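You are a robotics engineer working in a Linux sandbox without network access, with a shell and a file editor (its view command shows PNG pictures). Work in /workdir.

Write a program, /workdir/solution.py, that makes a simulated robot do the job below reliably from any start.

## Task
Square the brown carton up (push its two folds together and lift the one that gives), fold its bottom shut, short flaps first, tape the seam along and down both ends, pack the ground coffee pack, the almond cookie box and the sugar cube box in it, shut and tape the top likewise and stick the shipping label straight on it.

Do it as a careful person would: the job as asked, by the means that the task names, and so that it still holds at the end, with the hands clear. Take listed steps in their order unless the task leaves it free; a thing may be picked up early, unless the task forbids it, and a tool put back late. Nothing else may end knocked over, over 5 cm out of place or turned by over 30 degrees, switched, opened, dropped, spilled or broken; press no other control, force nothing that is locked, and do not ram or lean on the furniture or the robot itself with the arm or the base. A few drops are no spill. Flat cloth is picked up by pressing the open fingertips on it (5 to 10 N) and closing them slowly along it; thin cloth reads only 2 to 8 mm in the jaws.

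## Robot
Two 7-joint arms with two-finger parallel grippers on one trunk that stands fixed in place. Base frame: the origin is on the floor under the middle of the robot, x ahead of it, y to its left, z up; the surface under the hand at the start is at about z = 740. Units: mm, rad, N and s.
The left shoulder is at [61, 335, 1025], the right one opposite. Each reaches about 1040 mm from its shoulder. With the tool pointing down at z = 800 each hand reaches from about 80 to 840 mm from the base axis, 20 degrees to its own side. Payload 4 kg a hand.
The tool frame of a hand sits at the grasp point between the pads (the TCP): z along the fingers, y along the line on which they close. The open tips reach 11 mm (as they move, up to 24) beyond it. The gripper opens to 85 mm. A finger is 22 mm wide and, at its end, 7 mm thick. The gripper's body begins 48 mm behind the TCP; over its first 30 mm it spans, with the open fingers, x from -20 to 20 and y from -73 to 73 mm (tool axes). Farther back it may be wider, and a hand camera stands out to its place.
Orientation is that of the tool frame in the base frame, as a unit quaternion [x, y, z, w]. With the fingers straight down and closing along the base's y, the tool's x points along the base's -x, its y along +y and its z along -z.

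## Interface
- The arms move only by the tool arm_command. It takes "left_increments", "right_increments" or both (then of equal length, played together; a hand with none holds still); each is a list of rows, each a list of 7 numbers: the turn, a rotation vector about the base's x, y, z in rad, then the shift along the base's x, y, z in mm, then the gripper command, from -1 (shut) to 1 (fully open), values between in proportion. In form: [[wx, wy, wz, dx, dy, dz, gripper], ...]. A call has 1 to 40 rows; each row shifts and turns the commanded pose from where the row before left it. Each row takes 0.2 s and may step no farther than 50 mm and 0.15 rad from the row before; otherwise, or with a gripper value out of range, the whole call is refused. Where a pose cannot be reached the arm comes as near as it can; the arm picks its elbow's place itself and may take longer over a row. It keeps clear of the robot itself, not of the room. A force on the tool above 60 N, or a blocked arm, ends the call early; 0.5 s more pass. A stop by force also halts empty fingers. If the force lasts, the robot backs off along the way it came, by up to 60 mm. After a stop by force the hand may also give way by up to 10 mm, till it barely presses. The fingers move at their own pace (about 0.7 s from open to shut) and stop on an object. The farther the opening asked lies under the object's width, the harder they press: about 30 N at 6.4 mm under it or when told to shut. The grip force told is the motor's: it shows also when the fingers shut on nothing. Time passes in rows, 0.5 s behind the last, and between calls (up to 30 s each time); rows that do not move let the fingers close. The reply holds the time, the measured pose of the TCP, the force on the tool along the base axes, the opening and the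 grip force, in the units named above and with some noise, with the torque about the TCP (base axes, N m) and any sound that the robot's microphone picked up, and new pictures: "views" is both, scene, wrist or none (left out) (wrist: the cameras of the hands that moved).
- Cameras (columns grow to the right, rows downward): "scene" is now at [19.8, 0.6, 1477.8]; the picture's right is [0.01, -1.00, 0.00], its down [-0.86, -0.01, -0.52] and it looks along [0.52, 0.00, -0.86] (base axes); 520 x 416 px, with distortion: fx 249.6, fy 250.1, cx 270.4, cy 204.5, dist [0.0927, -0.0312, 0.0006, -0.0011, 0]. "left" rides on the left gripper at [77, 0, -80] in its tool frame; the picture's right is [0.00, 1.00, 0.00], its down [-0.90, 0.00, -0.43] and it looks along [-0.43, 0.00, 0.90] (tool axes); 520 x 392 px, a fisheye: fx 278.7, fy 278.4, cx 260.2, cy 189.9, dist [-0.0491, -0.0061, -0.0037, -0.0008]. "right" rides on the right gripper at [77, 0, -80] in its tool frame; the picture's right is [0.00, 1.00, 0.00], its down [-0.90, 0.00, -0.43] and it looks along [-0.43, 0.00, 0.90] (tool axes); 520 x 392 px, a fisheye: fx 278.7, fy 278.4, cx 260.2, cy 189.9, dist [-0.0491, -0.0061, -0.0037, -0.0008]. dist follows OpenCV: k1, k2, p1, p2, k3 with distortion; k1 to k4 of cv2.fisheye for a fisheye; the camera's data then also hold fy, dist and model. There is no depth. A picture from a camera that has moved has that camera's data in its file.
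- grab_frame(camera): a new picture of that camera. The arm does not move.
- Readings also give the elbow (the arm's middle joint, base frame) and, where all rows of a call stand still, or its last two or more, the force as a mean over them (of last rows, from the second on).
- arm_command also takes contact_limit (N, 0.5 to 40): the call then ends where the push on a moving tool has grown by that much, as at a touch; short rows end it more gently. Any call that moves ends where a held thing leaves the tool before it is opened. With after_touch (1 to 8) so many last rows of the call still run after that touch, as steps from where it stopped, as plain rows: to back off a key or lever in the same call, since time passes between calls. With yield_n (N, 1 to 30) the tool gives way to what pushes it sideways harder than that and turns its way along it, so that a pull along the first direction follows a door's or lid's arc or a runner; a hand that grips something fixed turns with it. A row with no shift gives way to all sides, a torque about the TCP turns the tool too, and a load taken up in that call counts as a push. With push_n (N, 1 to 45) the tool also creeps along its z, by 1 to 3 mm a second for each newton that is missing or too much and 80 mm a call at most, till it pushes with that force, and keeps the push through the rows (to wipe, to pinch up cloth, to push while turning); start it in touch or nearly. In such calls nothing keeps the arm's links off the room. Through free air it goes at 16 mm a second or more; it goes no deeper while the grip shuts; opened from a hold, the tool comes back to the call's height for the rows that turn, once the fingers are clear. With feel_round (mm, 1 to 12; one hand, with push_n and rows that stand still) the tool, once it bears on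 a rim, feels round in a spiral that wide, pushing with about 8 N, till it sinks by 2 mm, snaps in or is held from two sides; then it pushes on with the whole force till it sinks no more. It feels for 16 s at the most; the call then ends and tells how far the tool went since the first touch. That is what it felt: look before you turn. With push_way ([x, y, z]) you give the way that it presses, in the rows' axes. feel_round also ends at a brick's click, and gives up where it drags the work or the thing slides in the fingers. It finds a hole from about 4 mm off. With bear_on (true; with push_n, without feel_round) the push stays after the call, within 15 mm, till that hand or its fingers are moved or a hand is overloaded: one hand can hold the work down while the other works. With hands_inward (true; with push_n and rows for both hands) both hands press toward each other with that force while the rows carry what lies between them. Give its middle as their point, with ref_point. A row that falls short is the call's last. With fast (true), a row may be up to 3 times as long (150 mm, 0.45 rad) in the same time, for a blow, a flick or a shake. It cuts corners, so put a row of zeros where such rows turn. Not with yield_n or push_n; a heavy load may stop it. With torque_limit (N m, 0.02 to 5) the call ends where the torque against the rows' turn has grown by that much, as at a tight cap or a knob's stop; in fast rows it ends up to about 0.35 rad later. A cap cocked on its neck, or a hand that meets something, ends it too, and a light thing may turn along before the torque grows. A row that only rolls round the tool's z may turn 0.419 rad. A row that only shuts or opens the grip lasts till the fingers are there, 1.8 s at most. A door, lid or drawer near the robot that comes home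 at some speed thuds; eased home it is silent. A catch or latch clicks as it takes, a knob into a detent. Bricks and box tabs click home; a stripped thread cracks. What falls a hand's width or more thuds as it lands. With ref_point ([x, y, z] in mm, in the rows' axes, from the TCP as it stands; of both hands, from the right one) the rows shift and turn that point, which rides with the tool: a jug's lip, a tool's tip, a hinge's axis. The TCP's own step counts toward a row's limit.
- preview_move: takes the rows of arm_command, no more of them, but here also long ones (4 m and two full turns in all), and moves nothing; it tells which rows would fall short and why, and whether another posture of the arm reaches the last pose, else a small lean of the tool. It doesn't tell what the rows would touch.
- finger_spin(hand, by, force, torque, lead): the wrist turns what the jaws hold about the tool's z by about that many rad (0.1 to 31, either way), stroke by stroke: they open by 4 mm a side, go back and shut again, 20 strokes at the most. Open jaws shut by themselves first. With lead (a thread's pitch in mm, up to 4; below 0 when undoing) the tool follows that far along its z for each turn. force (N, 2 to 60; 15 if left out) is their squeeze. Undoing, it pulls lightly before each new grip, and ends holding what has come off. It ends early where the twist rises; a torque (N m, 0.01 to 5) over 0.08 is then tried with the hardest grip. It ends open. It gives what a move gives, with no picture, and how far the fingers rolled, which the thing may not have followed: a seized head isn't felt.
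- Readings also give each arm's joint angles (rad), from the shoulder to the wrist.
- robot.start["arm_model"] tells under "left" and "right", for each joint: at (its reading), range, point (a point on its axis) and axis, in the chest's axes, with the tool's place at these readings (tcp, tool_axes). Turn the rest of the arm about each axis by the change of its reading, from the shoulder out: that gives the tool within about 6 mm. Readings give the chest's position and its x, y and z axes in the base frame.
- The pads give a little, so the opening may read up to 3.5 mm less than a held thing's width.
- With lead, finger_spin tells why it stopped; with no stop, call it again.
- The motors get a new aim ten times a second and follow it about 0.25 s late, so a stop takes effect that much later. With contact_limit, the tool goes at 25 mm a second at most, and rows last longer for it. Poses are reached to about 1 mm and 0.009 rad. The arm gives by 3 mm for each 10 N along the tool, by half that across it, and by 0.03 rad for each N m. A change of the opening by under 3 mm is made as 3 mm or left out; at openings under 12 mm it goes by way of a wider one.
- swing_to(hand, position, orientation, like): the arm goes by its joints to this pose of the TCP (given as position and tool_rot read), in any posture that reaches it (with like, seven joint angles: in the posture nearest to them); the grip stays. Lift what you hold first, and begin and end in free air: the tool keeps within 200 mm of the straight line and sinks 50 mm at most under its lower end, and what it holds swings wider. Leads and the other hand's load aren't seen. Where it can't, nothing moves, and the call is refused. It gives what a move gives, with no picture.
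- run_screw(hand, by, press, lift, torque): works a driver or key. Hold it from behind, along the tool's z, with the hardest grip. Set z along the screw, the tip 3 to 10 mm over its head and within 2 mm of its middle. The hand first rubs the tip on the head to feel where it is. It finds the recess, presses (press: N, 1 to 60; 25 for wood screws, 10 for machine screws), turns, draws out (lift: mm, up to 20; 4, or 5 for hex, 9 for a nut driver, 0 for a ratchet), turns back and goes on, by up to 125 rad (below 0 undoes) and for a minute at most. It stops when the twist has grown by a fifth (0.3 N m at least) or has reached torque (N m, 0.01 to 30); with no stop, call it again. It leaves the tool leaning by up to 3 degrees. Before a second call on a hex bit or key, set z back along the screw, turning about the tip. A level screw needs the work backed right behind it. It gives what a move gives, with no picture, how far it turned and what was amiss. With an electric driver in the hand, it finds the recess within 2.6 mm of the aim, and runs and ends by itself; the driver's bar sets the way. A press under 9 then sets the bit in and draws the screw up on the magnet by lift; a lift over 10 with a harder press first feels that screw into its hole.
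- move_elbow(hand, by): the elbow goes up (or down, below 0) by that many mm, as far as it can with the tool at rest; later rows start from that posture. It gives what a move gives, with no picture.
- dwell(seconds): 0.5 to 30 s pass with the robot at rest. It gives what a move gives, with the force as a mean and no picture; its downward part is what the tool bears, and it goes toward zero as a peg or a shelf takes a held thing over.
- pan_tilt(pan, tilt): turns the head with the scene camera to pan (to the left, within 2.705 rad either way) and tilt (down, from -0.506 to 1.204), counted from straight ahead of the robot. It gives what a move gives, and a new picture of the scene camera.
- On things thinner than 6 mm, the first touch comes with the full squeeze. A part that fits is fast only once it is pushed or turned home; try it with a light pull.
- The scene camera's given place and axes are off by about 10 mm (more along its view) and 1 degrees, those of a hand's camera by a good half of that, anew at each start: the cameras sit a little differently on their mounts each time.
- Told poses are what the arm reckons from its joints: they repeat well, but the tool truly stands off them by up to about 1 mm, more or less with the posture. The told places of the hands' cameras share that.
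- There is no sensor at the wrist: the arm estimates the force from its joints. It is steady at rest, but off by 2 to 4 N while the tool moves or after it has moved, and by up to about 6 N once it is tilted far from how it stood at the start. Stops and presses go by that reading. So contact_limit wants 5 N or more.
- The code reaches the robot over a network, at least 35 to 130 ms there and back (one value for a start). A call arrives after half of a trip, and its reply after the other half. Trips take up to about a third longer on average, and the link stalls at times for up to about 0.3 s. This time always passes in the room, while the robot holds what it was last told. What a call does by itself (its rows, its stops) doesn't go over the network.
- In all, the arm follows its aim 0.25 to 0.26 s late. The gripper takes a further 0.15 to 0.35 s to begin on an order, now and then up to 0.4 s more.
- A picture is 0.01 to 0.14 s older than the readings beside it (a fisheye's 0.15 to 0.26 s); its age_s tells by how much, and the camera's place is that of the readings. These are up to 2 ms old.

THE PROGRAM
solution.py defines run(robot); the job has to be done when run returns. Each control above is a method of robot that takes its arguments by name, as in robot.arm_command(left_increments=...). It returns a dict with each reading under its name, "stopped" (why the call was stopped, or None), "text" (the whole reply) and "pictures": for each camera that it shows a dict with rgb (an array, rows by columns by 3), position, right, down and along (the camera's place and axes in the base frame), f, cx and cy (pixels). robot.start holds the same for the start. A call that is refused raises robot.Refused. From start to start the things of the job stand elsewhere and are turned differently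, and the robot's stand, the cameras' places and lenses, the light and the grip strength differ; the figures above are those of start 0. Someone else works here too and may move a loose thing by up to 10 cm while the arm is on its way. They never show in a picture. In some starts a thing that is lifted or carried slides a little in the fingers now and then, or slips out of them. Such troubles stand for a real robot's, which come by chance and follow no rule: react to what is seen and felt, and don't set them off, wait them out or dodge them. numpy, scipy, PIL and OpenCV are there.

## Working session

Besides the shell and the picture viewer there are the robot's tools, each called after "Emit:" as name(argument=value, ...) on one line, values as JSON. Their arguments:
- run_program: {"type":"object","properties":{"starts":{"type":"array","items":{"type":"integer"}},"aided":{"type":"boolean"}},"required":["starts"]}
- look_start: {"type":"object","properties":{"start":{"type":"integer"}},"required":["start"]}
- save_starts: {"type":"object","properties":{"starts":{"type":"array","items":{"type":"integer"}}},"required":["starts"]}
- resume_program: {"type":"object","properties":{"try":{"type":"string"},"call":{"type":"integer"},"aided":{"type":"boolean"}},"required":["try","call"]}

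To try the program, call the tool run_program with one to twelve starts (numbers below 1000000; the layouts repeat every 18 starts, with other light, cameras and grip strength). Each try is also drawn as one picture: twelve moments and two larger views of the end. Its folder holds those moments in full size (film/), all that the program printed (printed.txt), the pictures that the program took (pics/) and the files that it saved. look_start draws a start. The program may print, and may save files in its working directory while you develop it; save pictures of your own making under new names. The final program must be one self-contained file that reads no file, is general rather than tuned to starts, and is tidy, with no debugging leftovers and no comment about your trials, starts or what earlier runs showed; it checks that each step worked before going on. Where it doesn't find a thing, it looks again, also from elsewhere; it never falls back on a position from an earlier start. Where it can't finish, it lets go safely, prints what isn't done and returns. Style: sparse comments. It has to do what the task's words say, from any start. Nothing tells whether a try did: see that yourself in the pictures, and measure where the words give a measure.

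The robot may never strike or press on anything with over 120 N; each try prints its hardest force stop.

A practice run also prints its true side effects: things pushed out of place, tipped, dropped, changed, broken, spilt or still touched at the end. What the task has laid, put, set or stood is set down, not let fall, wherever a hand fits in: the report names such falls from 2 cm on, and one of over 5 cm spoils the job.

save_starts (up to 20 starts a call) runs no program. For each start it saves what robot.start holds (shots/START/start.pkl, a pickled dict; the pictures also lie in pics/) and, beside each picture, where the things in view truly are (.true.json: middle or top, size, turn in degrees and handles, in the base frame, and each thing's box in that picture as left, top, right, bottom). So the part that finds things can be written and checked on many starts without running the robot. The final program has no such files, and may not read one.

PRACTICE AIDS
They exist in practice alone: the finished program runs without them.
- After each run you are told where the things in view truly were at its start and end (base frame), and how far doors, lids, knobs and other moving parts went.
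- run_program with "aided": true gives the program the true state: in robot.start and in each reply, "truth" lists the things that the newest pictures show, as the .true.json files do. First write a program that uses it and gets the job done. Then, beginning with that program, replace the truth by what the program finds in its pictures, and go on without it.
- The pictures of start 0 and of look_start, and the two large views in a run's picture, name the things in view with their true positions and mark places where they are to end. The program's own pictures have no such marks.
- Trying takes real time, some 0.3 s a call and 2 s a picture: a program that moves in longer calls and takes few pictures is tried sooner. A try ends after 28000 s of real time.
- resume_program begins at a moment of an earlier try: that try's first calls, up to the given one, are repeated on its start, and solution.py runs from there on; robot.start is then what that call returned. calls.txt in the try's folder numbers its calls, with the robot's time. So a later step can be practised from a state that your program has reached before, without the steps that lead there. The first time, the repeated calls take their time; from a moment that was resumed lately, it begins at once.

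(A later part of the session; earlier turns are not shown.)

Emit:
run_program(starts=[312,313,314,315,316,317,318,319,320,321,322,323])

```text
start 312: the program ran to its end; ended at 726 s after 360 calls; force stops 0; side effects: none; picture: runs/062_start312/film.png
truly, at the start (base frame, mm): brown carton middle [496.0, -160.0, 742.0], turned -92.0 degrees; ground coffee pack middle [489.0, 13.0, 760.0], turned 170.0 degrees; brown carton inside top [451.0, -159.0, 813.0], turned -92.0 degrees; almond cookie box middle [454.0, 139.0, 759.0], turned -95.0 degrees; sugar cube box middle [775.0, -126.0, 755.0], turned 72.0 degrees; shipping label middle [662.0, 91.0, 815.0], turned -123.0 degrees; brown carton back wall middle [491.0, -300.0, 751.0], turned to 178.0 degrees (shut 90.0, open 0.0); brown carton back bottom flap middle [405.0, -297.0, 751.0], turned to 0.0 degrees (shut 90.0, open 0.0); brown carton back top flap middle [577.0, -303.0, 751.0], turned to 0.0 degrees (shut 90.0, open 0.0); brown carton left wall middle [497.0, -130.0, 748.0], turned to 2.0 degrees (shut 90.0, open 0.0); brown carton front bottom flap middle [410.0, -157.0, 742.0], turned to 0.0 degrees (shut 90.0, open 0.0); brown carton left bottom flap middle [414.0, -127.0, 748.0], turned to 0.0 degrees (shut 90.0, open 0.0); brown carton front top flap middle [582.0, -163.0, 742.0], turned to 0.0 degrees (shut 90.0, open 0.0); brown carton left top flap middle [579.0, -133.0, 748.0], turned to 0.0 degrees (shut 90.0, open 0.0); red tape gun middle [586.0, -496.0, 769.0], turned 10.0 degrees; label feeder middle [687.0, 74.0, 777.0], turned -123.0 degrees
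truly, at the end (base frame, mm): brown carton middle [502.0, -139.0, 792.0], turned 15.0 degrees; shipping label middle [514.0, -173.0, 845.0], turned -77.0 degrees; red tape gun middle [591.0, -495.0, 769.0], turned 8.0 degrees; brown carton back top flap middle [533.0, -242.0, 843.0], turned to 90.1 degrees (shut 90.0, open 0.0); brown carton left top flap middle [458.0, -224.0, 839.0], turned to 89.9 degrees (shut 90.0, open 0.0); brown carton back wall middle [542.0, -277.0, 792.0], turned to 91.8 degrees (shut 90.0, open 0.0); brown carton left wall middle [424.0, -234.0, 792.0], turned to 88.2 degrees (shut 90.0, open 0.0); brown carton front top flap middle [511.0, -173.0, 843.0], turned to 90.2 degrees (shut 90.0, open 0.0); brown carton right top flap middle [586.0, -192.0, 839.0], turned to 89.9 degrees (shut 90.0, open 0.0); red napkin middle [752.0, 321.0, 748.0], its own corners [[722.0, 448.0, 741.0], [791.0, 266.0, 755.0], [769.0, 368.0, 755.0], [880.0, 315.0, 749.0]], 36% lying open; brown carton right wall middle [621.0, -182.0, 792.0], turned to 88.2 degrees (shut 90.0, open 0.0)
truly, parts that move: brown carton back wall turns from 90 (shut) to 0 (open) degrees: 178 at the start, 51.3 to 178 on the way, 91.8 at the end; brown carton back bottom flap turns from 90 (shut) to 0 (open) degrees: 0 at the start, -34.9 to 90.3 on the way, 90 at the end; brown carton back top flap turns from 90 (shut) to 0 (open) degrees: 0 at the start, -78.5 to 90.3 on the way, 90.1 at the end; brown carton left wall turns from 90 (shut) to 0 (open) degrees: 2 at the start, 2 to 128.7 on the way, 88.2 at the end; brown carton front bottom flap turns from 90 (shut) to 0 (open) degrees: 0 at the start, -44.7 to 90.3 on the way, 90 at the end; brown carton left bottom flap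 turns from 90 (shut) to 0 (open) degrees: 0 at the start, 0 to 111.9 on the way, 89.7 at the end; brown carton front top flap turns from 90 (shut) to 0 (open) degrees: 0 at the start, -75 to 90.3 on the way, 90.2 at the end; brown carton left top flap turns from 90 (shut) to 0 (open) degrees: 0 at the start, 0 to 107.8 on the way, 89.9 at the end
The taping was broken off: the held thing slipped out.

start 313: the program ran to its end; ended at 663 s after 314 calls; force stops 0; side effects: none; picture: runs/062_start313/film.png
truly, at the start (base frame, mm): brown carton middle [422.0, -202.0, 742.0], turned -95.0 degrees; ground coffee pack middle [390.0, 0.0, 760.0], turned 9.0 degrees; brown carton inside top [378.0, -198.0, 813.0], turned -95.0 degrees; almond cookie box middle [277.0, 95.0, 759.0], turned 94.0 degrees; sugar cube box middle [397.0, 121.0, 755.0], turned 80.0 degrees; shipping label middle [540.0, 38.0, 815.0], turned -120.0 degrees; brown carton back top flap middle [496.0, -349.0, 751.0], turned to 0.0 degrees (shut 90.0, open 0.0); brown carton back wall middle [410.0, -341.0, 751.0], turned to 178.0 degrees (shut 90.0, open 0.0); red tape gun middle [418.0, -548.0, 769.0], turned -6.0 degrees; brown carton front top flap middle [508.0, -209.0, 742.0], turned to 0.0 degrees (shut 90.0, open 0.0); label feeder middle [566.0, 23.0, 777.0], turned -120.0 degrees; brown carton back bottom flap middle [324.0, -334.0, 751.0], turned to 0.0 degrees (shut 90.0, open 0.0); brown carton left top flap middle [507.0, -179.0, 748.0], turned to 0.0 degrees (shut 90.0, open 0.0); carton leaflet middle [760.0, -239.0, 873.0], turned -89.0 degrees; brown carton left wall middle [425.0, -172.0, 748.0], turned to 2.0 degrees (shut 90.0, open 0.0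); brown carton front bottom flap middle [336.0, -194.0, 742.0], turned to 0.0 degrees (shut 90.0, open 0.0)
truly, at the end (base frame, mm): brown carton middle [462.0, -136.0, 792.0], turned 18.0 degrees; shipping label middle [476.0, -170.0, 845.0], turned -73.0 degrees; red tape gun middle [418.0, -550.0, 769.0], turned -6.0 degrees; brown carton back top flap middle [499.0, -237.0, 843.0], turned to 90.0 degrees (shut 90.0, open 0.0); brown carton left top flap middle [422.0, -222.0, 839.0], turned to 89.9 degrees (shut 90.0, open 0.0); brown carton back wall middle [510.0, -271.0, 792.0], turned to 92.1 degrees (shut 90.0, open 0.0); red napkin middle [602.0, 271.0, 747.0], its own corners [[572.0, 398.0, 741.0], [641.0, 216.0, 754.0], [619.0, 318.0, 755.0], [730.0, 265.0, 749.0]], 36% lying open; brown carton left wall middle [389.0, -234.0, 792.0], turned to 87.9 degrees (shut 90.0, open 0.0); brown carton front top flap middle [473.0, -170.0, 843.0], turned to 90.2 degrees (shut 90.0, open 0.0); brown carton right top flap middle [549.0, -184.0, 839.0], turned to 89.9 degrees (shut 90.0, open 0.0); brown carton right wall middle [583.0, -173.0, 792.0], turned to 87.9 degrees (shut 90.0, open 0.0)
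truly, parts that move: brown carton back top flap turns from 90 (shut) to 0 (open) degrees: 0 at the start, -79.5 to 90.3 on the way, 90 at the end; brown carton back wall turns from 90 (shut) to 0 (open) degrees: 178 at the start, 51.1 to 178 on the way, 92.1 at the end; brown carton front top flap turns from 90 (shut) to 0 (open) degrees: 0 at the start, -73.7 to 90.3 on the way, 90.2 at the end; brown carton back bottom flap turns from 90 (shut) to 0 (open) degrees: 0 at the start, -45.6 to 90.3 on the way, 90 at the end; brown carton left top flap turns from 90 (shut) to 0 (open) degrees: 0 at the start, 0 to 107.1 on the way, 89.9 at the end; brown carton left wall turns from 90 (shut) to 0 (open) degrees: 2 at the start, 2 to 128.9 on the way, 87.9 at the end; brown carton front bottom flap turns from 90 (shut) to 0 (open) degrees: 0 at the start, -35.3 to 90.3 on the way, 90 at the end; brown carton left bottom flap turns from 90 (shut) to 0 (open) degrees: 0 at the start, 0 to 112.5 on the way, 89.7 at the end

start 314: the program ran to its end; ended at 707 s after 345 calls; force stops 0; side effects: none; picture: runs/062_start314/film.png
truly, at the start (base frame, mm): brown carton middle [636.0, -215.0, 742.0], turned -79.0 degrees; ground coffee pack middle [421.0, 8.0, 760.0], turned -88.0 degrees; brown carton inside top [592.0, -224.0, 813.0], turned -79.0 degrees; almond cookie box middle [393.0, -197.0, 759.0], turned 33.0 degrees; sugar cube box middle [568.0, 13.0, 755.0], turned -75.0 degrees; shipping label middle [706.0, -26.0, 815.0], turned -90.0 degrees; brown carton back bottom flap middle [578.0, -369.0, 751.0], turned to 0.0 degrees (shut 90.0, open 0.0); red tape gun middle [531.0, -554.0, 769.0], turned 3.0 degrees; label feeder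 middle [736.0, -26.0, 777.0], turned -90.0 degrees; brown carton back wall middle [663.0, -352.0, 751.0], turned to 178.0 degrees (shut 90.0, open 0.0); brown carton left bottom flap middle [549.0, -201.0, 748.0], turned to 0.0 degrees (shut 90.0, open 0.0); brown carton front bottom flap middle [551.0, -232.0, 742.0], turned to 0.0 degrees (shut 90.0, open 0.0); brown carton left wall middle [630.0, -186.0, 748.0], turned to 2.0 degrees (shut 90.0, open 0.0); red napkin middle [702.0, 221.0, 748.0], its own corners [[672.0, 348.0, 741.0], [741.0, 166.0, 754.0], [719.0, 268.0, 755.0], [830.0, 215.0, 749.0]], 36% lying open; brown carton back top flap middle [748.0, -336.0, 751.0], turned to 0.0 degrees (shut 90.0, open 0.0); brown carton left top flap middle [711.0, -170.0, 748.0], turned to 0.0 degrees (shut 90.0, open 0.0)
truly, at the end (base frame, mm): brown carton middle [461.0, -154.0, 792.0], turned 17.0 degrees; shipping label middle [473.0, -186.0, 845.0], turned -73.0 degrees; red tape gun middle [532.0, -555.0, 769.0], turned 2.0 degrees; brown carton back top flap middle [498.0, -256.0, 843.0], turned to 90.1 degrees (shut 90.0, open 0.0); brown carton left top flap middle [421.0, -240.0, 839.0], turned to 89.9 degrees (shut 90.0, open 0.0); brown carton back wall middle [508.0, -290.0, 792.0], turned to 92.5 degrees (shut 90.0, open 0.0); brown carton left wall middle [387.0, -252.0, 792.0], turned to 87.5 degrees (shut 90.0, open 0.0); brown carton front top flap middle [471.0, -188.0, 843.0], turned to 90.2 degrees (shut 90.0, open 0.0); brown carton right top flap middle [548.0, -204.0, 839.0], turned to 89.9 degrees (shut 90.0, open 0.0); brown carton right wall middle [582.0, -192.0, 792.0], turned to 87.5 degrees (shut 90.0, open 0.0); red napkin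 middle [702.0, 221.0, 748.0], its own corners [[672.0, 348.0, 741.0], [741.0, 166.0, 754.0], [719.0, 268.0, 755.0], [830.0, 215.0, 749.0]], 36% lying open
truly, parts that move: brown carton back bottom flap turns from 90 (shut) to 0 (open) degrees: 0 at the start, -28.7 to 90.3 on the way, 90 at the end; brown carton back wall turns from 90 (shut) to 0 (open) degrees: 178 at the start, 50.8 to 178 on the way, 92.5 at the end; brown carton left bottom flap turns from 90 (shut) to 0 (open) degrees: 0 at the start, 0 to 115.7 on the way, 89.7 at the end; brown carton front bottom flap turns from 90 (shut) to 0 (open) degrees: 0 at the start, -48.8 to 90.3 on the way, 90 at the end; brown carton left wall turns from 90 (shut) to 0 (open) degrees: 2 at the start, 2 to 129.2 on the way, 87.5 at the end; brown carton back top flap turns from 90 (shut) to 0 (open) degrees: 0 at the start, -78.7 to 90.3 on the way, 90.1 at the end; brown carton left top flap turns from 90 (shut) to 0 (open) degrees: 0 at the start, 0 to 108.2 on the way, 89.9 at the end; brown carton front top flap turns from 90 (shut) to 0 (open) degrees: 0 at the start, -76 to 90.3 on the way, 90.2 at the end

start 315: the program ran to its end; ended at 644 s after 308 calls; force stops 0; side effects: none; picture: runs/062_start315/film.png
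truly, at the start (base frame, mm): ground coffee pack middle [507.0, 143.0, 760.0], turned -14.0 degrees; brown carton inside top [646.0, -44.0, 813.0], turned -95.0 degrees; almond cookie box middle [483.0, 286.0, 759.0], turned -43.0 degrees; sugar cube box middle [645.0, 192.0, 755.0], turned 104.0 degrees; shipping label middle [757.0, 176.0, 815.0], turned -72.0 degrees; brown carton back bottom flap middle [592.0, -179.0, 751.0], turned to 0.0 degrees (shut 90.0, open 0.0); brown carton front bottom flap middle [605.0, -40.0, 742.0], turned to 0.0 degrees (shut 90.0, open 0.0); brown carton back wall middle [678.0, -187.0, 751.0], turned to 178.0 degrees (shut 90.0, open 0.0); brown carton left bottom flap middle [611.0, -10.0, 748.0], turned to 0.0 degrees (shut 90.0, open 0.0); brown carton left wall middle [693.0, -18.0, 748.0], turned to 2.0 degrees (shut 90.0, open 0.0); brown carton back top flap middle [764.0, -195.0, 751.0], turned to 0.0 degrees (shut 90.0, open 0.0); label feeder middle [785.0, 185.0, 777.0], turned -72.0 degrees; brown carton front top flap middle [776.0, -55.0, 742.0], turned to 0.0 degrees (shut 90.0, open 0.0); brown carton left top flap middle [775.0, -25.0, 748.0], turned to 0.0 degrees (shut 90.0, open 0.0); red tape gun middle [624.0, -421.0, 769.0], turned 2.0 degrees; red napkin middle [752.0, 421.0, 748.0], its own corners [[722.0, 548.0, 741.0], [791.0, 367.0, 754.0], [769.0, 468.0, 755.0], [880.0, 415.0, 749.0]], 36% lying open
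truly, at the end (base frame, mm): brown carton middle [511.0, -109.0, 792.0], turned 19.0 degrees; shipping label middle [525.0, -142.0, 845.0], turned -71.0 degrees; red tape gun middle [625.0, -423.0, 769.0], turned 3.0 degrees; brown carton left top flap middle [474.0, -196.0, 839.0], turned to 89.9 degrees (shut 90.0, open 0.0); brown carton back top flap middle [552.0, -209.0, 843.0], turned to 90.0 degrees (shut 90.0, open 0.0); brown carton back wall middle [564.0, -243.0, 792.0], turned to 92.6 degrees (shut 90.0, open 0.0); brown carton left wall middle [441.0, -209.0, 792.0], turned to 87.4 degrees (shut 90.0, open 0.0); brown carton front top flap middle [523.0, -143.0, 843.0], turned to 90.2 degrees (shut 90.0, open 0.0); brown carton right top flap middle [601.0, -156.0, 839.0], turned to 89.9 degrees (shut 90.0, open 0.0); red napkin middle [752.0, 421.0, 748.0], its own corners [[722.0, 548.0, 741.0], [791.0, 367.0, 754.0], [769.0, 468.0, 755.0], [880.0, 415.0, 749.0]], 36% lying open
truly, parts that move: brown carton back bottom flap turns from 90 (shut) to 0 (open) degrees: 0 at the start, -25.6 to 90.3 on the way, 90 at the end; brown carton front bottom flap turns from 90 (shut) to 0 (open) degrees: 0 at the start, -48.7 to 90.3 on the way, 90 at the end; brown carton back wall turns from 90 (shut) to 0 (open) degrees: 178 at the start, 51 to 178 on the way, 92.6 at the end; brown carton left bottom flap turns from 90 (shut) to 0 (open) degrees: 0 at the start, 0 to 116.3 on the way, 89.7 at the end; brown carton left wall turns from 90 (shut) to 0 (open) degrees: 2 at the start, 2 to 129 on the way, 87.4 at the end; brown carton back top flap turns from 90 (shut) to 0 (open) degrees: 0 at the start, -77.2 to 90.3 on the way, 90 at the end; brown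 carton front top flap turns from 90 (shut) to 0 (open) degrees: 0 at the start, -78.3 to 90.3 on the way, 90.2 at the end; brown carton left top flap turns from 90 (shut) to 0 (open) degrees: 0 at the start, 0 to 108.9 on the way, 89.9 at the end

start 316: the program ran to its end; ended at 680 s after 321 calls; force stops 0; side effects: none; picture: runs/062_start316/film.png
truly, at the start (base frame, mm): brown carton middle [522.0, -122.0, 742.0], turned -4.0 degrees; ground coffee pack middle [367.0, 84.0, 760.0], turned 14.0 degrees; brown carton inside top [519.0, -166.0, 813.0], turned -4.0 degrees; almond cookie box middle [379.0, 203.0, 759.0], turned 20.0 degrees; sugar cube box middle [504.0, 125.0, 755.0], turned -86.0 degrees; shipping label middle [664.0, 120.0, 815.0], turned -97.0 degrees; brown carton left bottom flap middle [487.0, -202.0, 748.0], turned to 0.0 degrees (shut 90.0, open 0.0); brown carton front bottom flap middle [517.0, -208.0, 742.0], turned to 0.0 degrees (shut 90.0, open 0.0); brown carton left wall middle [492.0, -120.0, 748.0], turned to 2.0 degrees (shut 90.0, open 0.0); brown carton back bottom flap middle [656.0, -217.0, 751.0], turned to 0.0 degrees (shut 90.0, open 0.0); brown carton left top flap middle [497.0, -38.0, 748.0], turned to 0.0 degrees (shut 90.0, open 0.0); brown carton back wall middle [662.0, -131.0, 751.0], turned to 178.0 degrees (shut 90.0, open 0.0); red tape gun middle [485.0, -419.0, 769.0], turned 26.0 degrees; brown carton front top flap middle [528.0, -36.0, 742.0], turned to 0.0 degrees (shut 90.0, open 0.0); label feeder middle [694.0, 116.0, 777.0], turned -97.0 degrees; brown carton back top flap middle [667.0, -45.0, 751.0], turned to 0.0 degrees (shut 90.0, open 0.0)
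truly, at the end (base frame, mm): brown carton middle [436.0, -97.0, 792.0], turned 26.0 degrees; shipping label middle [459.0, -126.0, 845.0], turned -63.0 degrees; red tape gun middle [486.0, -422.0, 769.0], turned 27.0 degrees; red napkin middle [652.0, 371.0, 747.0], its own corners [[622.0, 498.0, 741.0], [691.0, 316.0, 754.0], [669.0, 418.0, 755.0], [780.0, 365.0, 749.0]], 37% lying open; brown carton back top flap middle [490.0, -191.0, 843.0], turned to 90.1 degrees (shut 90.0, open 0.0); brown carton left top flap middle [411.0, -188.0, 839.0], turned to 89.9 degrees (shut 90.0, open 0.0); brown carton back wall middle [506.0, -223.0, 792.0], turned to 92.5 degrees (shut 90.0, open 0.0); brown carton left wall middle [380.0, -205.0, 792.0], turned to 87.5 degrees (shut 90.0, open 0.0); brown carton front top flap middle [452.0, -129.0, 843.0], turned to 90.2 degrees (shut 90.0, open 0.0); brown carton right top flap middle [531.0, -132.0, 839.0], turned to 89.9 degrees (shut 90.0, open 0.0)
truly, parts that move: brown carton left bottom flap turns from 90 (shut) to 0 (open) degrees: 0 at the start, 0 to 110.8 on the way, 89.7 at the end; brown carton front bottom flap turns from 90 (shut) to 0 (open) degrees: 0 at the start, -29.1 to 90.3 on the way, 90 at the end; brown carton left wall turns from 90 (shut) to 0 (open) degrees: 2 at the start, 2 to 129.2 on the way, 87.5 at the end; brown carton back bottom flap turns from 90 (shut) to 0 (open) degrees: 0 at the start, -49.9 to 90.3 on the way, 90 at the end; brown carton left top flap turns from 90 (shut) to 0 (open) degrees: 0 at the start, 0 to 108.3 on the way, 89.9 at the end; brown carton back wall turns from 90 (shut) to 0 (open) degrees: 178 at the start, 50.9 to 178 on the way, 92.5 at the end; brown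 carton front top flap turns from 90 (shut) to 0 (open) degrees: 0 at the start, -74.7 to 90.3 on the way, 90.2 at the end; brown carton back top flap turns from 90 (shut) to 0 (open) degrees: 0 at the start, -79.7 to 90.3 on the way, 90.1 at the end

start 317: the program ran to its end; ended at 641 s after 310 calls; force stops 0; side effects: none; picture: runs/062_start317/film.png
truly, at the start (base frame, mm): brown carton middle [574.0, -126.0, 742.0], turned -91.0 degrees; ground coffee pack middle [442.0, 37.0, 760.0], turned -107.0 degrees; brown carton inside top [530.0, -125.0, 813.0], turned -91.0 degrees; almond cookie box middle [538.0, 149.0, 759.0], turned -180.0 degrees; sugar cube box middle [579.0, 28.0, 755.0], turned -16.0 degrees; shipping label middle [697.0, 100.0, 815.0], turned -104.0 degrees; brown carton back bottom flap middle [485.0, -264.0, 751.0], turned to 0.0 degrees (shut 90.0, open 0.0); label feeder middle [726.0, 92.0, 777.0], turned -104.0 degrees; brown carton back wall middle [571.0, -266.0, 751.0], turned to 178.0 degrees (shut 90.0, open 0.0); brown carton front bottom flap middle [488.0, -124.0, 742.0], turned to 0.0 degrees (shut 90.0, open 0.0); brown carton left bottom flap middle [492.0, -94.0, 748.0], turned to 0.0 degrees (shut 90.0, open 0.0); brown carton back top flap middle [658.0, -268.0, 751.0], turned to 0.0 degrees (shut 90.0, open 0.0); brown carton left wall middle [575.0, -96.0, 748.0], turned to 2.0 degrees (shut 90.0, open 0.0); red napkin middle [702.0, 321.0, 748.0], its own corners [[672.0, 448.0, 741.0], [741.0, 266.0, 754.0], [719.0, 368.0, 755.0], [830.0, 315.0, 749.0]], 36% lying open; brown carton left top flap middle [657.0, -98.0, 748.0], turned to 0.0 degrees (shut 90.0, open 0.0); red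 tape gun middle [512.0, -536.0, 769.0], turned 5.0 degrees
truly, at the end (base frame, mm): brown carton middle [469.0, -155.0, 792.0], turned 15.0 degrees; shipping label middle [482.0, -189.0, 845.0], turned -75.0 degrees; red tape gun middle [514.0, -540.0, 769.0], turned 5.0 degrees; brown carton back top flap middle [502.0, -258.0, 843.0], turned to 90.0 degrees (shut 90.0, open 0.0); brown carton left top flap middle [426.0, -239.0, 839.0], turned to 89.9 degrees (shut 90.0, open 0.0); brown carton back wall middle [511.0, -292.0, 792.0], turned to 92.4 degrees (shut 90.0, open 0.0); brown carton left wall middle [391.0, -250.0, 792.0], turned to 87.6 degrees (shut 90.0, open 0.0); brown carton front top flap middle [478.0, -189.0, 843.0], turned to 90.2 degrees (shut 90.0, open 0.0); brown carton right top flap middle [554.0, -208.0, 839.0], turned to 89.9 degrees (shut 90.0, open 0.0); red napkin middle [702.0, 320.0, 747.0], its own corners [[672.0, 448.0, 741.0], [741.0, 265.0, 755.0], [719.0, 368.0, 755.0], [830.0, 315.0, 749.0]], 37% lying open; brown carton right wall middle [588.0, -198.0, 792.0], turned to 87.6 degrees (shut 90.0, open 0.0)
truly, parts that move: brown carton back bottom flap turns from 90 (shut) to 0 (open) degrees: 0 at the start, -48.7 to 90.3 on the way, 90 at the end; brown carton back wall turns from 90 (shut) to 0 (open) degrees: 178 at the start, 51.2 to 178 on the way, 92.4 at the end; brown carton front bottom flap turns from 90 (shut) to 0 (open) degrees: 0 at the start, -31.8 to 90.3 on the way, 90 at the end; brown carton left bottom flap turns from 90 (shut) to 0 (open) degrees: 0 at the start, 0 to 112.4 on the way, 89.7 at the end; brown carton back top flap turns from 90 (shut) to 0 (open) degrees: 0 at the start, -78.3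 to 90.3 on the way, 90 at the end; brown carton left wall turns from 90 (shut) to 0 (open) degrees: 2 at the start, 2 to 128.8 on the way, 87.6 at the end; brown carton left top flap turns from 90 (shut) to 0 (open) degrees: 0 at the start, 0 to 108.6 on the way, 89.9 at the end; brown carton right wall turns from 90 (shut) to 0 (open) degrees: 2 at the start, 2 to 89.4 on the way, 87.6 at the end

start 318: the program ran to its end; ended at 740 s after 351 calls; force stops 0; side effects: none; picture: runs/062_start318/film.png
truly, at the start (base frame, mm): brown carton middle [568.0, -253.0, 742.0], turned -89.0 degrees; ground coffee pack middle [437.0, -29.0, 760.0], turned 3.0 degrees; brown carton inside top [523.0, -254.0, 813.0], turned -89.0 degrees; almond cookie box middle [451.0, 82.0, 759.0], turned 110.0 degrees; sugar cube box middle [579.0, -66.0, 755.0], turned -154.0 degrees; shipping label middle [688.0, -61.0, 815.0], turned -90.0 degrees; brown carton back wall middle [571.0, -393.0, 751.0], turned to 178.0 degrees (shut 90.0, open 0.0); brown carton back bottom flap middle [484.0, -395.0, 751.0], turned to 0.0 degrees (shut 90.0, open 0.0); red tape gun middle [511.0, -591.0, 769.0], turned 1.0 degrees; brown carton back top flap middle [657.0, -391.0, 751.0], turned to 0.0 degrees (shut 90.0, open 0.0); brown carton front bottom flap middle [481.0, -255.0, 742.0], turned to 0.0 degrees (shut 90.0, open 0.0); carton leaflet middle [824.0, -424.0, 873.0], turned -88.0 degrees; brown carton left wall middle [567.0, -223.0, 748.0], turned to 2.0 degrees (shut 90.0, open 0.0); brown carton left bottom flap middle [484.0, -225.0, 748.0], turned to 0.0 degrees (shut 90.0, open 0.0); brown carton front top flap middle [654.0, -251.0, 742.0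], turned to 0.0 degrees (shut 90.0, open 0.0); brown carton left top flap middle [649.0, -221.0, 748.0], turned to 0.0 degrees (shut 90.0, open 0.0)
truly, at the end (base frame, mm): brown carton middle [461.0, -140.0, 792.0], turned 18.0 degrees; shipping label middle [474.0, -175.0, 845.0], turned -73.0 degrees; red tape gun middle [509.0, -594.0, 769.0], turned 1.0 degrees; brown carton back top flap middle [499.0, -241.0, 843.0], turned to 90.0 degrees (shut 90.0, open 0.0); brown carton left top flap middle [422.0, -227.0, 839.0], turned to 89.9 degrees (shut 90.0, open 0.0); brown carton back wall middle [510.0, -275.0, 792.0], turned to 92.5 degrees (shut 90.0, open 0.0); brown carton left wall middle [388.0, -239.0, 792.0], turned to 87.5 degrees (shut 90.0, open 0.0); brown carton front top flap middle [471.0, -174.0, 843.0], turned to 90.3 degrees (shut 90.0, open 0.0); brown carton right top flap middle [549.0, -189.0, 839.0], turned to 89.9 degrees (shut 90.0, open 0.0); red napkin middle [702.0, 221.0, 748.0], its own corners [[672.0, 348.0, 741.0], [741.0, 166.0, 754.0], [719.0, 268.0, 755.0], [830.0, 215.0, 749.0]], 36% lying open; brown carton right wall middle [582.0, -177.0, 792.0], turned to 87.5 degrees (shut 90.0, open 0.0); carton leaflet middle [824.0, -424.0, 873.0], turned -88.0 degrees
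truly, parts that move: brown carton back wall turns from 90 (shut) to 0 (open) degrees: 178 at the start, 51.3 to 178 on the way, 92.5 at the end; brown carton back bottom flap turns from 90 (shut) to 0 (open) degrees: 0 at the start, -45.8 to 90.2 on the way, 90 at the end; brown carton back top flap turns from 90 (shut) to 0 (open) degrees: 0 at the start, -80 to 90.3 on the way, 90 at the end; brown carton front bottom flap turns from 90 (shut) to 0 (open) degrees: 0 at the start, -34.5 to 90.3 on the way, 90 at the end; brown carton left wall turns from 90 (shut) to 0 (open) degrees: 2 at the start, 2 to 128.7 on the way, 87.5 at the end; brown carton left bottom flap turns from 90 (shut) to 0 (open) degrees: 0 at the start, 0 to 111.6 on the way, 89.7 at the end; brown carton front top flap turns from 90 (shut) to 0 (open) degrees: 0 at the start, -74.9 to 90.3 on the way, 90.3 at the end; brown carton left top flap turns from 90 (shut) to 0 (open) degrees: 0 at the start, 0 to 107.4 on the way, 89.9 at the end

start 319: the program ran to its end; ended at 360 s after 173 calls; force stops 0; side effects: none; picture: runs/062_start319/film.png
truly, at the start (base frame, mm): brown carton middle [560.0, -85.0, 742.0], turned -119.0 degrees; ground coffee pack middle [378.0, 87.0, 760.0], turned 165.0 degrees; brown carton inside top [521.0, -63.0, 813.0], turned -119.0 degrees; almond cookie box middle [497.0, 228.0, 759.0], turned -81.0 degrees; sugar cube box middle [352.0, 195.0, 755.0], turned 153.0 degrees; shipping label middle [628.0, 152.0, 815.0], turned -128.0 degrees; brown carton back wall middle [492.0, -207.0, 751.0], turned to 178.0 degrees (shut 90.0, open 0.0); brown carton back top flap middle [567.0, -249.0, 751.0], turned to 0.0 degrees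 (shut 90.0, open 0.0); brown carton back bottom flap middle [417.0, -165.0, 751.0], turned to 0.0 degrees (shut 90.0, open 0.0); brown carton left wall middle [575.0, -59.0, 748.0], turned to 2.0 degrees (shut 90.0, open 0.0); brown carton front top flap middle [635.0, -127.0, 742.0], turned to 0.0 degrees (shut 90.0, open 0.0); brown carton front bottom flap middle [485.0, -43.0, 742.0], turned to 0.0 degrees (shut 90.0, open 0.0); brown carton left top flap middle [647.0, -99.0, 748.0], turned to 0.0 degrees (shut 90.0, open 0.0); brown carton left bottom flap middle [503.0, -18.0, 748.0], turned to 0.0 degrees (shut 90.0, open 0.0); red tape gun middle [498.0, -451.0, 769.0], turned 13.0 degrees; label feeder middle [652.0, 134.0, 777.0], turned -128.0 degrees
truly, at the end (base frame, mm): brown carton middle [529.0, -197.0, 861.0], turned 131.0 degrees; ground coffee pack middle [378.0, 87.0, 760.0], turned 165.0 degrees; brown carton inside top [475.0, -244.0, 906.0], turned 131.0 degrees; almond cookie box middle [497.0, 228.0, 759.0], turned -81.0 degrees; sugar cube box middle [352.0, 195.0, 755.0], turned 153.0 degrees; shipping label middle [628.0, 152.0, 815.0], turned -128.0 degrees; brown carton back bottom flap middle [416.0, -295.0, 947.0], turned to -9.9 degrees (shut 90.0, open 0.0); brown carton left bottom flap middle [518.0, -294.0, 910.0], turned to 86.6 degrees (shut 90.0, open 0.0); brown carton left wall middle [542.0, -321.0, 861.0], turned to 90.1 degrees (shut 90.0, open 0.0); brown carton back wall middle [421.0, -291.0, 861.0], turned to 89.9 degrees (shut 90.0, open 0.0); red tape gun middle [499.0, -451.0, 769.0], turned 12.0 degrees; brown carton front bottom flap middle [508.0, -215.0, 935.0], turned to 50.1 degrees (shut 90.0, open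 0.0); brown carton right bottom flap middle [432.0, -194.0, 910.0], turned to 86.8 degrees (shut 90.0, open 0.0); brown carton left top flap middle [542.0, -321.0, 779.0], turned to 0.0 degrees (shut 90.0, open 0.0); brown carton back top flap middle [424.0, -288.0, 775.0], turned to 6.7 degrees (shut 90.0, open 0.0); red napkin middle [652.0, 371.0, 748.0], its own corners [[622.0, 498.0, 741.0], [691.0, 316.0, 754.0], [669.0, 418.0, 755.0], [780.0, 365.0, 749.0]], 36% lying open
truly, parts that move: brown carton back wall turns from 90 (shut) to 0 (open) degrees: 178 at the start, 51.5 to 178 on the way, 89.9 at the end; brown carton back top flap turns from 90 (shut) to 0 (open) degrees: 0 at the start, -0.5 to 20.6 on the way, 6.7 at the end; brown carton back bottom flap turns from 90 (shut) to 0 (open) degrees: 0 at the start, -52.8 to 0 on the way, -9.9 at the end; brown carton left wall turns from 90 (shut) to 0 (open) degrees: 2 at the start, 2 to 128.5 on the way, 90.1 at the end; brown carton front top flap turns from 90 (shut) to 0 (open) degrees: 0 at the start, -21.5 to 16.6 on the way, 4 at the end; brown carton front bottom flap turns from 90 (shut) to 0 (open) degrees: 0 at the start, -22.3 to 90 on the way, 50.1 at the end; brown carton left top flap turns from 90 (shut) to 0 (open) degrees: 0 at the start, 0 to 0 on the way, 0 at the end; brown carton left bottom flap turns from 90 (shut) to 0 (open) degrees: 0 at the start, 0 to 110.6 on the way, 86.6 at the end
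The taping was broken off: the tape doesn't stick to the carton's end.
Stopped: a pose is out of reach. Not done: taping the bottom, turning the carton over, opening the top, packing, folding the top, taping the top, labelling.

start 320: the program ran to its end; ended at 653 s after 309 calls; force stops 0; side effects: none; picture: runs/062_start320/film.png
truly, at the start (base frame, mm): brown carton middle [429.0, -135.0, 742.0], turned -72.0 degrees; ground coffee pack middle [381.0, 84.0, 760.0], turned 1.0 degrees; brown carton inside top [387.0, -149.0, 813.0], turned -72.0 degrees; almond cookie box middle [442.0, 238.0, 759.0], turned -100.0 degrees; sugar cube box middle [512.0, 117.0, 755.0], turned 173.0 degrees; shipping label middle [668.0, 101.0, 815.0], turned -93.0 degrees; brown carton back wall middle [473.0, -268.0, 751.0], turned to 178.0 degrees (shut 90.0, open 0.0); brown carton back top flap middle [555.0, -241.0, 751.0], turned to 0.0 degrees (shut 90.0, open 0.0); brown carton back bottom flap middle [391.0, -295.0, 751.0], turned to 0.0 degrees (shut 90.0, open 0.0); brown carton left wall middle [420.0, -107.0, 748.0], turned to 2.0 degrees (shut 90.0, open 0.0); brown carton front top flap middle [511.0, -108.0, 742.0], turned to 0.0 degrees (shut 90.0, open 0.0); red tape gun middle [515.0, -456.0, 769.0], turned 1.0 degrees; brown carton left top flap middle [498.0, -81.0, 748.0], turned to 0.0 degrees (shut 90.0, open 0.0); brown carton front bottom flap middle [347.0, -162.0, 742.0], turned to 0.0 degrees (shut 90.0, open 0.0); brown carton left bottom flap middle [341.0, -133.0, 748.0], turned to 0.0 degrees (shut 90.0, open 0.0); label feeder middle [698.0, 99.0, 777.0], turned -93.0 degrees
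truly, at the end (base frame, mm): brown carton middle [457.0, -122.0, 792.0], turned 19.0 degrees; shipping label middle [475.0, -155.0, 845.0], turned -72.0 degrees; red tape gun middle [515.0, -460.0, 769.0], turned 1.0 degrees; brown carton back top flap middle [499.0, -221.0, 843.0], turned to 89.9 degrees (shut 90.0, open 0.0); brown carton left top flap middle [421.0, -209.0, 839.0], turned to 89.7 degrees (shut 90.0, open 0.0); brown carton back wall middle [511.0, -255.0, 792.0], turned to 92.6 degrees (shut 90.0, open 0.0); red napkin middle [652.0, 371.0, 747.0], its own corners [[622.0, 498.0, 741.0], [691.0, 316.0, 754.0], [669.0, 418.0, 755.0], [780.0, 365.0, 749.0]], 36% lying open; brown carton left wall middle [388.0, -222.0, 792.0], turned to 87.4 degrees (shut 90.0, open 0.0); brown carton front top flap middle [469.0, -155.0, 843.0], turned to 90.1 degrees (shut 90.0, open 0.0); brown carton right top flap middle [547.0, -168.0, 839.0], turned to 89.7 degrees (shut 90.0, open 0.0)
truly, parts that move: brown carton back wall turns from 90 (shut) to 0 (open) degrees: 178 at the start, 51.3 to 178 on the way, 92.6 at the end; brown carton back top flap turns from 90 (shut) to 0 (open) degrees: 0 at the start, -74.5 to 90.3 on the way, 89.9 at the end; brown carton back bottom flap turns from 90 (shut) to 0 (open) degrees: 0 at the start, -50.4 to 90.3 on the way, 90 at the end; brown carton left wall turns from 90 (shut) to 0 (open) degrees: 2 at the start, 2 to 128.7 on the way, 87.4 at the end; brown carton front top flap turns from 90 (shut) to 0 (open) degrees: 0 at the start, -70.6 to 90.3 on the way, 90.1 at the end; brown carton left top flap turns from 90 (shut) to 0 (open) degrees: 0 at the start, 0 to 107.2 on the way, 89.7 at the end; brown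 carton front bottom flap turns from 90 (shut) to 0 (open) degrees: 0 at the start, -28.9 to 90.3 on the way, 90 at the end; brown carton left bottom flap turns from 90 (shut) to 0 (open) degrees: 0 at the start, 0 to 108.9 on the way, 89.7 at the end

start 321: the program ran to its end; ended at 637 s after 304 calls; force stops 0; side effects: none; picture: runs/062_start321/film.png
truly, at the start (base frame, mm): brown carton middle [429.0, -149.0, 742.0], turned -76.0 degrees; ground coffee pack middle [433.0, 23.0, 760.0], turned -11.0 degrees; brown carton inside top [386.0, -159.0, 813.0], turned -76.0 degrees; almond cookie box middle [487.0, 151.0, 759.0], turned -131.0 degrees; sugar cube box middle [725.0, -33.0, 755.0], turned -152.0 degrees; shipping label middle [697.0, 102.0, 815.0], turned -77.0 degrees; brown carton back wall middle [462.0, -285.0, 751.0], turned to 178.0 degrees (shut 90.0, open 0.0); brown carton back bottom flap middle [378.0, -305.0, 751.0], turned to 0.0 degrees (shut 90.0, open 0.0); brown carton back top flap middle [546.0, -265.0, 751.0], turned to 0.0 degrees (shut 90.0, open 0.0); label feeder middle [726.0, 109.0, 777.0], turned -77.0 degrees; red tape gun middle [514.0, -463.0, 769.0], turned 6.0 degrees; brown carton left wall middle [422.0, -120.0, 748.0], turned to 2.0 degrees (shut 90.0, open 0.0); brown carton front bottom flap middle [345.0, -169.0, 742.0], turned to 0.0 degrees (shut 90.0, open 0.0); brown carton front top flap middle [513.0, -129.0, 742.0], turned to 0.0 degrees (shut 90.0, open 0.0); red napkin middle [702.0, 321.0, 748.0], its own corners [[672.0, 448.0, 741.0], [741.0, 266.0, 754.0], [719.0, 368.0, 755.0], [830.0, 315.0, 749.0]], 36% lying open; brown carton left bottom flap middle [342.0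, -139.0, 748.0], turned to 0.0 degrees (shut 90.0, open 0.0)
truly, at the end (base frame, mm): brown carton middle [472.0, -130.0, 792.0], turned 14.0 degrees; shipping label middle [484.0, -163.0, 845.0], turned -78.0 degrees; red tape gun middle [509.0, -482.0, 769.0], turned 5.0 degrees; brown carton back top flap middle [504.0, -234.0, 843.0], turned to 90.1 degrees (shut 90.0, open 0.0); brown carton back wall middle [512.0, -268.0, 792.0], turned to 92.6 degrees (shut 90.0, open 0.0); brown carton left top flap middle [427.0, -213.0, 839.0], turned to 89.9 degrees (shut 90.0, open 0.0); brown carton left wall middle [393.0, -223.0, 792.0], turned to 87.4 degrees (shut 90.0, open 0.0); brown carton right top flap middle [557.0, -185.0, 839.0], turned to 89.9 degrees (shut 90.0, open 0.0); brown carton front top flap middle [481.0, -165.0, 843.0], turned to 90.2 degrees (shut 90.0, open 0.0); red napkin middle [702.0, 321.0, 748.0], its own corners [[672.0, 448.0, 741.0], [741.0, 266.0, 754.0], [719.0, 368.0, 755.0], [830.0, 315.0, 749.0]], 36% lying open; brown carton right wall middle [591.0, -175.0, 792.0], turned to 87.4 degrees (shut 90.0, open 0.0)
truly, parts that move: brown carton back wall turns from 90 (shut) to 0 (open) degrees: 178 at the start, 51.2 to 178 on the way, 92.6 at the end; brown carton back bottom flap turns from 90 (shut) to 0 (open) degrees: 0 at the start, -50.9 to 90.3 on the way, 90 at the end; brown carton back top flap turns from 90 (shut) to 0 (open) degrees: 0 at the start, -74.6 to 90.3 on the way, 90.1 at the end; brown carton left wall turns from 90 (shut) to 0 (open) degrees: 2 at the start, 2 to 128.8 on the way, 87.4 at the end; brown carton front bottom flap turns from 90 (shut) to 0 (open) degrees: 0 at the start, -28.9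 to 90.3 on the way, 90 at the end; brown carton front top flap turns from 90 (shut) to 0 (open) degrees: 0 at the start, -69.1 to 90.3 on the way, 90.2 at the end; brown carton left bottom flap turns from 90 (shut) to 0 (open) degrees: 0 at the start, 0 to 110.3 on the way, 89.7 at the end; brown carton right wall turns from 90 (shut) to 0 (open) degrees: 2 at the start, 2 to 87.8 on the way, 87.4 at the end

start 322: the program ran to its end; ended at 648 s after 311 calls; force stops 0; side effects: none; picture: runs/062_start322/film.png
truly, at the start (base frame, mm): brown carton middle [450.0, -195.0, 742.0], turned -90.0 degrees; ground coffee pack middle [385.0, -15.0, 760.0], turned 2.0 degrees; brown carton inside top [405.0, -195.0, 813.0], turned -90.0 degrees; almond cookie box middle [519.0, -40.0, 759.0], turned 159.0 degrees; sugar cube box middle [519.0, 96.0, 755.0], turned 44.0 degrees; shipping label middle [625.0, 25.0, 815.0], turned -90.0 degrees; brown carton back wall middle [450.0, -335.0, 751.0], turned to 178.0 degrees (shut 90.0, open 0.0); brown carton back top flap middle [536.0, -335.0, 751.0], turned to 0.0 degrees (shut 90.0, open 0.0); brown carton back bottom flap middle [364.0, -335.0, 751.0], turned to 0.0 degrees (shut 90.0, open 0.0); brown carton left wall middle [450.0, -165.0, 748.0], turned to 2.0 degrees (shut 90.0, open 0.0); brown carton front top flap middle [536.0, -195.0, 742.0], turned to 0.0 degrees (shut 90.0, open 0.0); brown carton front bottom flap middle [364.0, -195.0, 742.0], turned to 0.0 degrees (shut 90.0, open 0.0); brown carton left top flap middle [533.0, -165.0, 748.0], turned to 0.0 degrees (shut 90.0, open 0.0); brown carton left bottom flap middle [368.0, -165.0, 748.0], turned to 0.0 degrees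 (shut 90.0, open 0.0); label feeder middle [655.0, 25.0, 777.0], turned -90.0 degrees; red tape gun middle [494.0, -568.0, 769.0], turned 5.0 degrees
truly, at the end (base frame, mm): brown carton middle [496.0, -188.0, 792.0], turned 14.0 degrees; shipping label middle [507.0, -223.0, 845.0], turned -77.0 degrees; red tape gun middle [496.0, -570.0, 769.0], turned 3.0 degrees; brown carton back top flap middle [528.0, -291.0, 843.0], turned to 89.9 degrees (shut 90.0, open 0.0); brown carton left top flap middle [452.0, -271.0, 839.0], turned to 89.7 degrees (shut 90.0, open 0.0); brown carton back wall middle [536.0, -326.0, 792.0], turned to 92.5 degrees (shut 90.0, open 0.0); brown carton left wall middle [418.0, -281.0, 792.0], turned to 87.5 degrees (shut 90.0, open 0.0); brown carton front top flap middle [505.0, -222.0, 843.0], turned to 90.1 degrees (shut 90.0, open 0.0); brown carton right top flap middle [581.0, -242.0, 839.0], turned to 89.7 degrees (shut 90.0, open 0.0); red napkin middle [652.0, 271.0, 748.0], its own corners [[622.0, 398.0, 741.0], [691.0, 216.0, 754.0], [669.0, 318.0, 755.0], [780.0, 265.0, 749.0]], 36% lying open; brown carton right wall middle [615.0, -232.0, 792.0], turned to 87.5 degrees (shut 90.0, open 0.0)
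truly, parts that move: brown carton back wall turns from 90 (shut) to 0 (open) degrees: 178 at the start, 51.2 to 178 on the way, 92.5 at the end; brown carton back top flap turns from 90 (shut) to 0 (open) degrees: 0 at the start, -74.4 to 90.3 on the way, 89.9 at the end; brown carton back bottom flap turns from 90 (shut) to 0 (open) degrees: 0 at the start, -29.5 to 90.3 on the way, 90 at the end; brown carton left wall turns from 90 (shut) to 0 (open) degrees: 2 at the start, 2 to 128.8 on the way, 87.5 at the end; brown carton front top flap turns from 90 (shut) to 0 (open) degrees: 0 at the start, -78.5 to 90.3 on the way, 90.1 at the end; brown carton front bottom flap turns from 90 (shut) to 0 (open) degrees: 0 at the start, -48.8 to 90.3 on the way, 90 at the end; brown carton left top flap turns from 90 (shut) to 0 (open) degrees: 0 at the start, 0 to 108.2 on the way, 89.7 at the end; brown carton left bottom flap turns from 90 (shut) to 0 (open) degrees: 0 at the start, 0 to 113.6 on the way, 89.7 at the end

start 323: the program ran to its end; ended at 582 s after 278 calls; force stops 0; side effects: none; picture: runs/062_start323/film.png
truly, at the start (base frame, mm): brown carton middle [429.0, -206.0, 742.0], turned -78.0 degrees; ground coffee pack middle [367.0, -19.0, 760.0], turned 30.0 degrees; brown carton inside top [386.0, -215.0, 813.0], turned -78.0 degrees; almond cookie box middle [366.0, 93.0, 759.0], turned -13.0 degrees; sugar cube box middle [514.0, 24.0, 755.0], turned -113.0 degrees; shipping label middle [653.0, 36.0, 815.0], turned -88.0 degrees; brown carton back top flap middle [542.0, -325.0, 751.0], turned to 0.0 degrees (shut 90.0, open 0.0); brown carton back wall middle [458.0, -343.0, 751.0], turned to 178.0 degrees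 (shut 90.0, open 0.0); brown carton back bottom flap middle [373.0, -360.0, 751.0], turned to 0.0 degrees (shut 90.0, open 0.0); red tape gun middle [532.0, -533.0, 769.0], turned 13.0 degrees; brown carton front top flap middle [514.0, -188.0, 742.0], turned to 0.0 degrees (shut 90.0, open 0.0); brown carton left top flap middle [504.0, -159.0, 748.0], turned to 0.0 degrees (shut 90.0, open 0.0); brown carton left wall middle [423.0, -176.0, 748.0], turned to 2.0 degrees (shut 90.0, open 0.0); brown carton front bottom flap middle [345.0, -223.0, 742.0], turned to 0.0 degrees (shut 90.0, open 0.0); brown carton left bottom flap middle [343.0, -193.0, 748.0], turned to 0.0 degrees (shut 90.0, open 0.0); label feeder middle [683.0, 37.0, 777.0], turned -88.0 degrees
truly, at the end (base frame, mm): brown carton middle [478.0, -162.0, 792.0], turned 14.0 degrees; ground coffee pack middle [541.0, -224.0, 767.0], turned -78.0 degrees; sugar cube box middle [533.0, -221.0, 802.0], turned -76.0 degrees; shipping label middle [653.0, 36.0, 815.0], turned -88.0 degrees; brown carton back top flap middle [511.0, -272.0, 865.0], turned to 52.5 degrees (shut 90.0, open 0.0); brown carton left top flap middle [433.0, -245.0, 840.0], turned to 88.6 degrees (shut 90.0, open 0.0); brown carton back wall middle [518.0, -300.0, 792.0], turned to 92.7 degrees (shut 90.0, open 0.0); brown carton left wall middle [399.0, -255.0, 792.0], turned to 87.3 degrees (shut 90.0, open 0.0); brown carton front top flap middle [484.0, -190.0, 865.0], turned to 52.6 degrees (shut 90.0, open 0.0); brown carton right top flap middle [562.0, -217.0, 840.0], turned to 88.6 degrees (shut 90.0, open 0.0); red napkin middle [652.0, 271.0, 748.0], its own corners [[622.0, 398.0, 741.0], [691.0, 216.0, 754.0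], [669.0, 318.0, 755.0], [780.0, 265.0, 749.0]], 36% lying open; brown carton right wall middle [597.0, -207.0, 792.0], turned to 87.3 degrees (shut 90.0, open 0.0)
truly, parts that move: brown carton back top flap turns from 90 (shut) to 0 (open) degrees: 0 at the start, -79.6 to 89.7 on the way, 52.5 at the end; brown carton back wall turns from 90 (shut) to 0 (open) degrees: 178 at the start, 51 to 178 on the way, 92.7 at the end; brown carton back bottom flap turns from 90 (shut) to 0 (open) degrees: 0 at the start, -35.8 to 90.2 on the way, 90 at the end; brown carton front top flap turns from 90 (shut) to 0 (open) degrees: 0 at the start, -74.1 to 90 on the way, 52.6 at the end; brown carton left top flap turns from 90 (shut) to 0 (open) degrees: 0 at the start, 0 to 107.8 on the way, 88.6 at the end; brown carton left wall turns from 90 (shut) to 0 (open) degrees: 2 at the start, 2 to 129.1 on the way, 87.3 at the end; brown carton front bottom flap turns from 90 (shut) to 0 (open) degrees: 0 at the start, -44.3 to 90.3 on the way, 90 at the end; brown carton left bottom flap turns from 90 (shut) to 0 (open) degrees: 0 at the start, 0 to 111.7 on the way, 89.7 at the end
The taping was broken off: the held thing slipped out.
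Stopped: the tape gun isn't to be found. Not done: taping the top, labelling.
```

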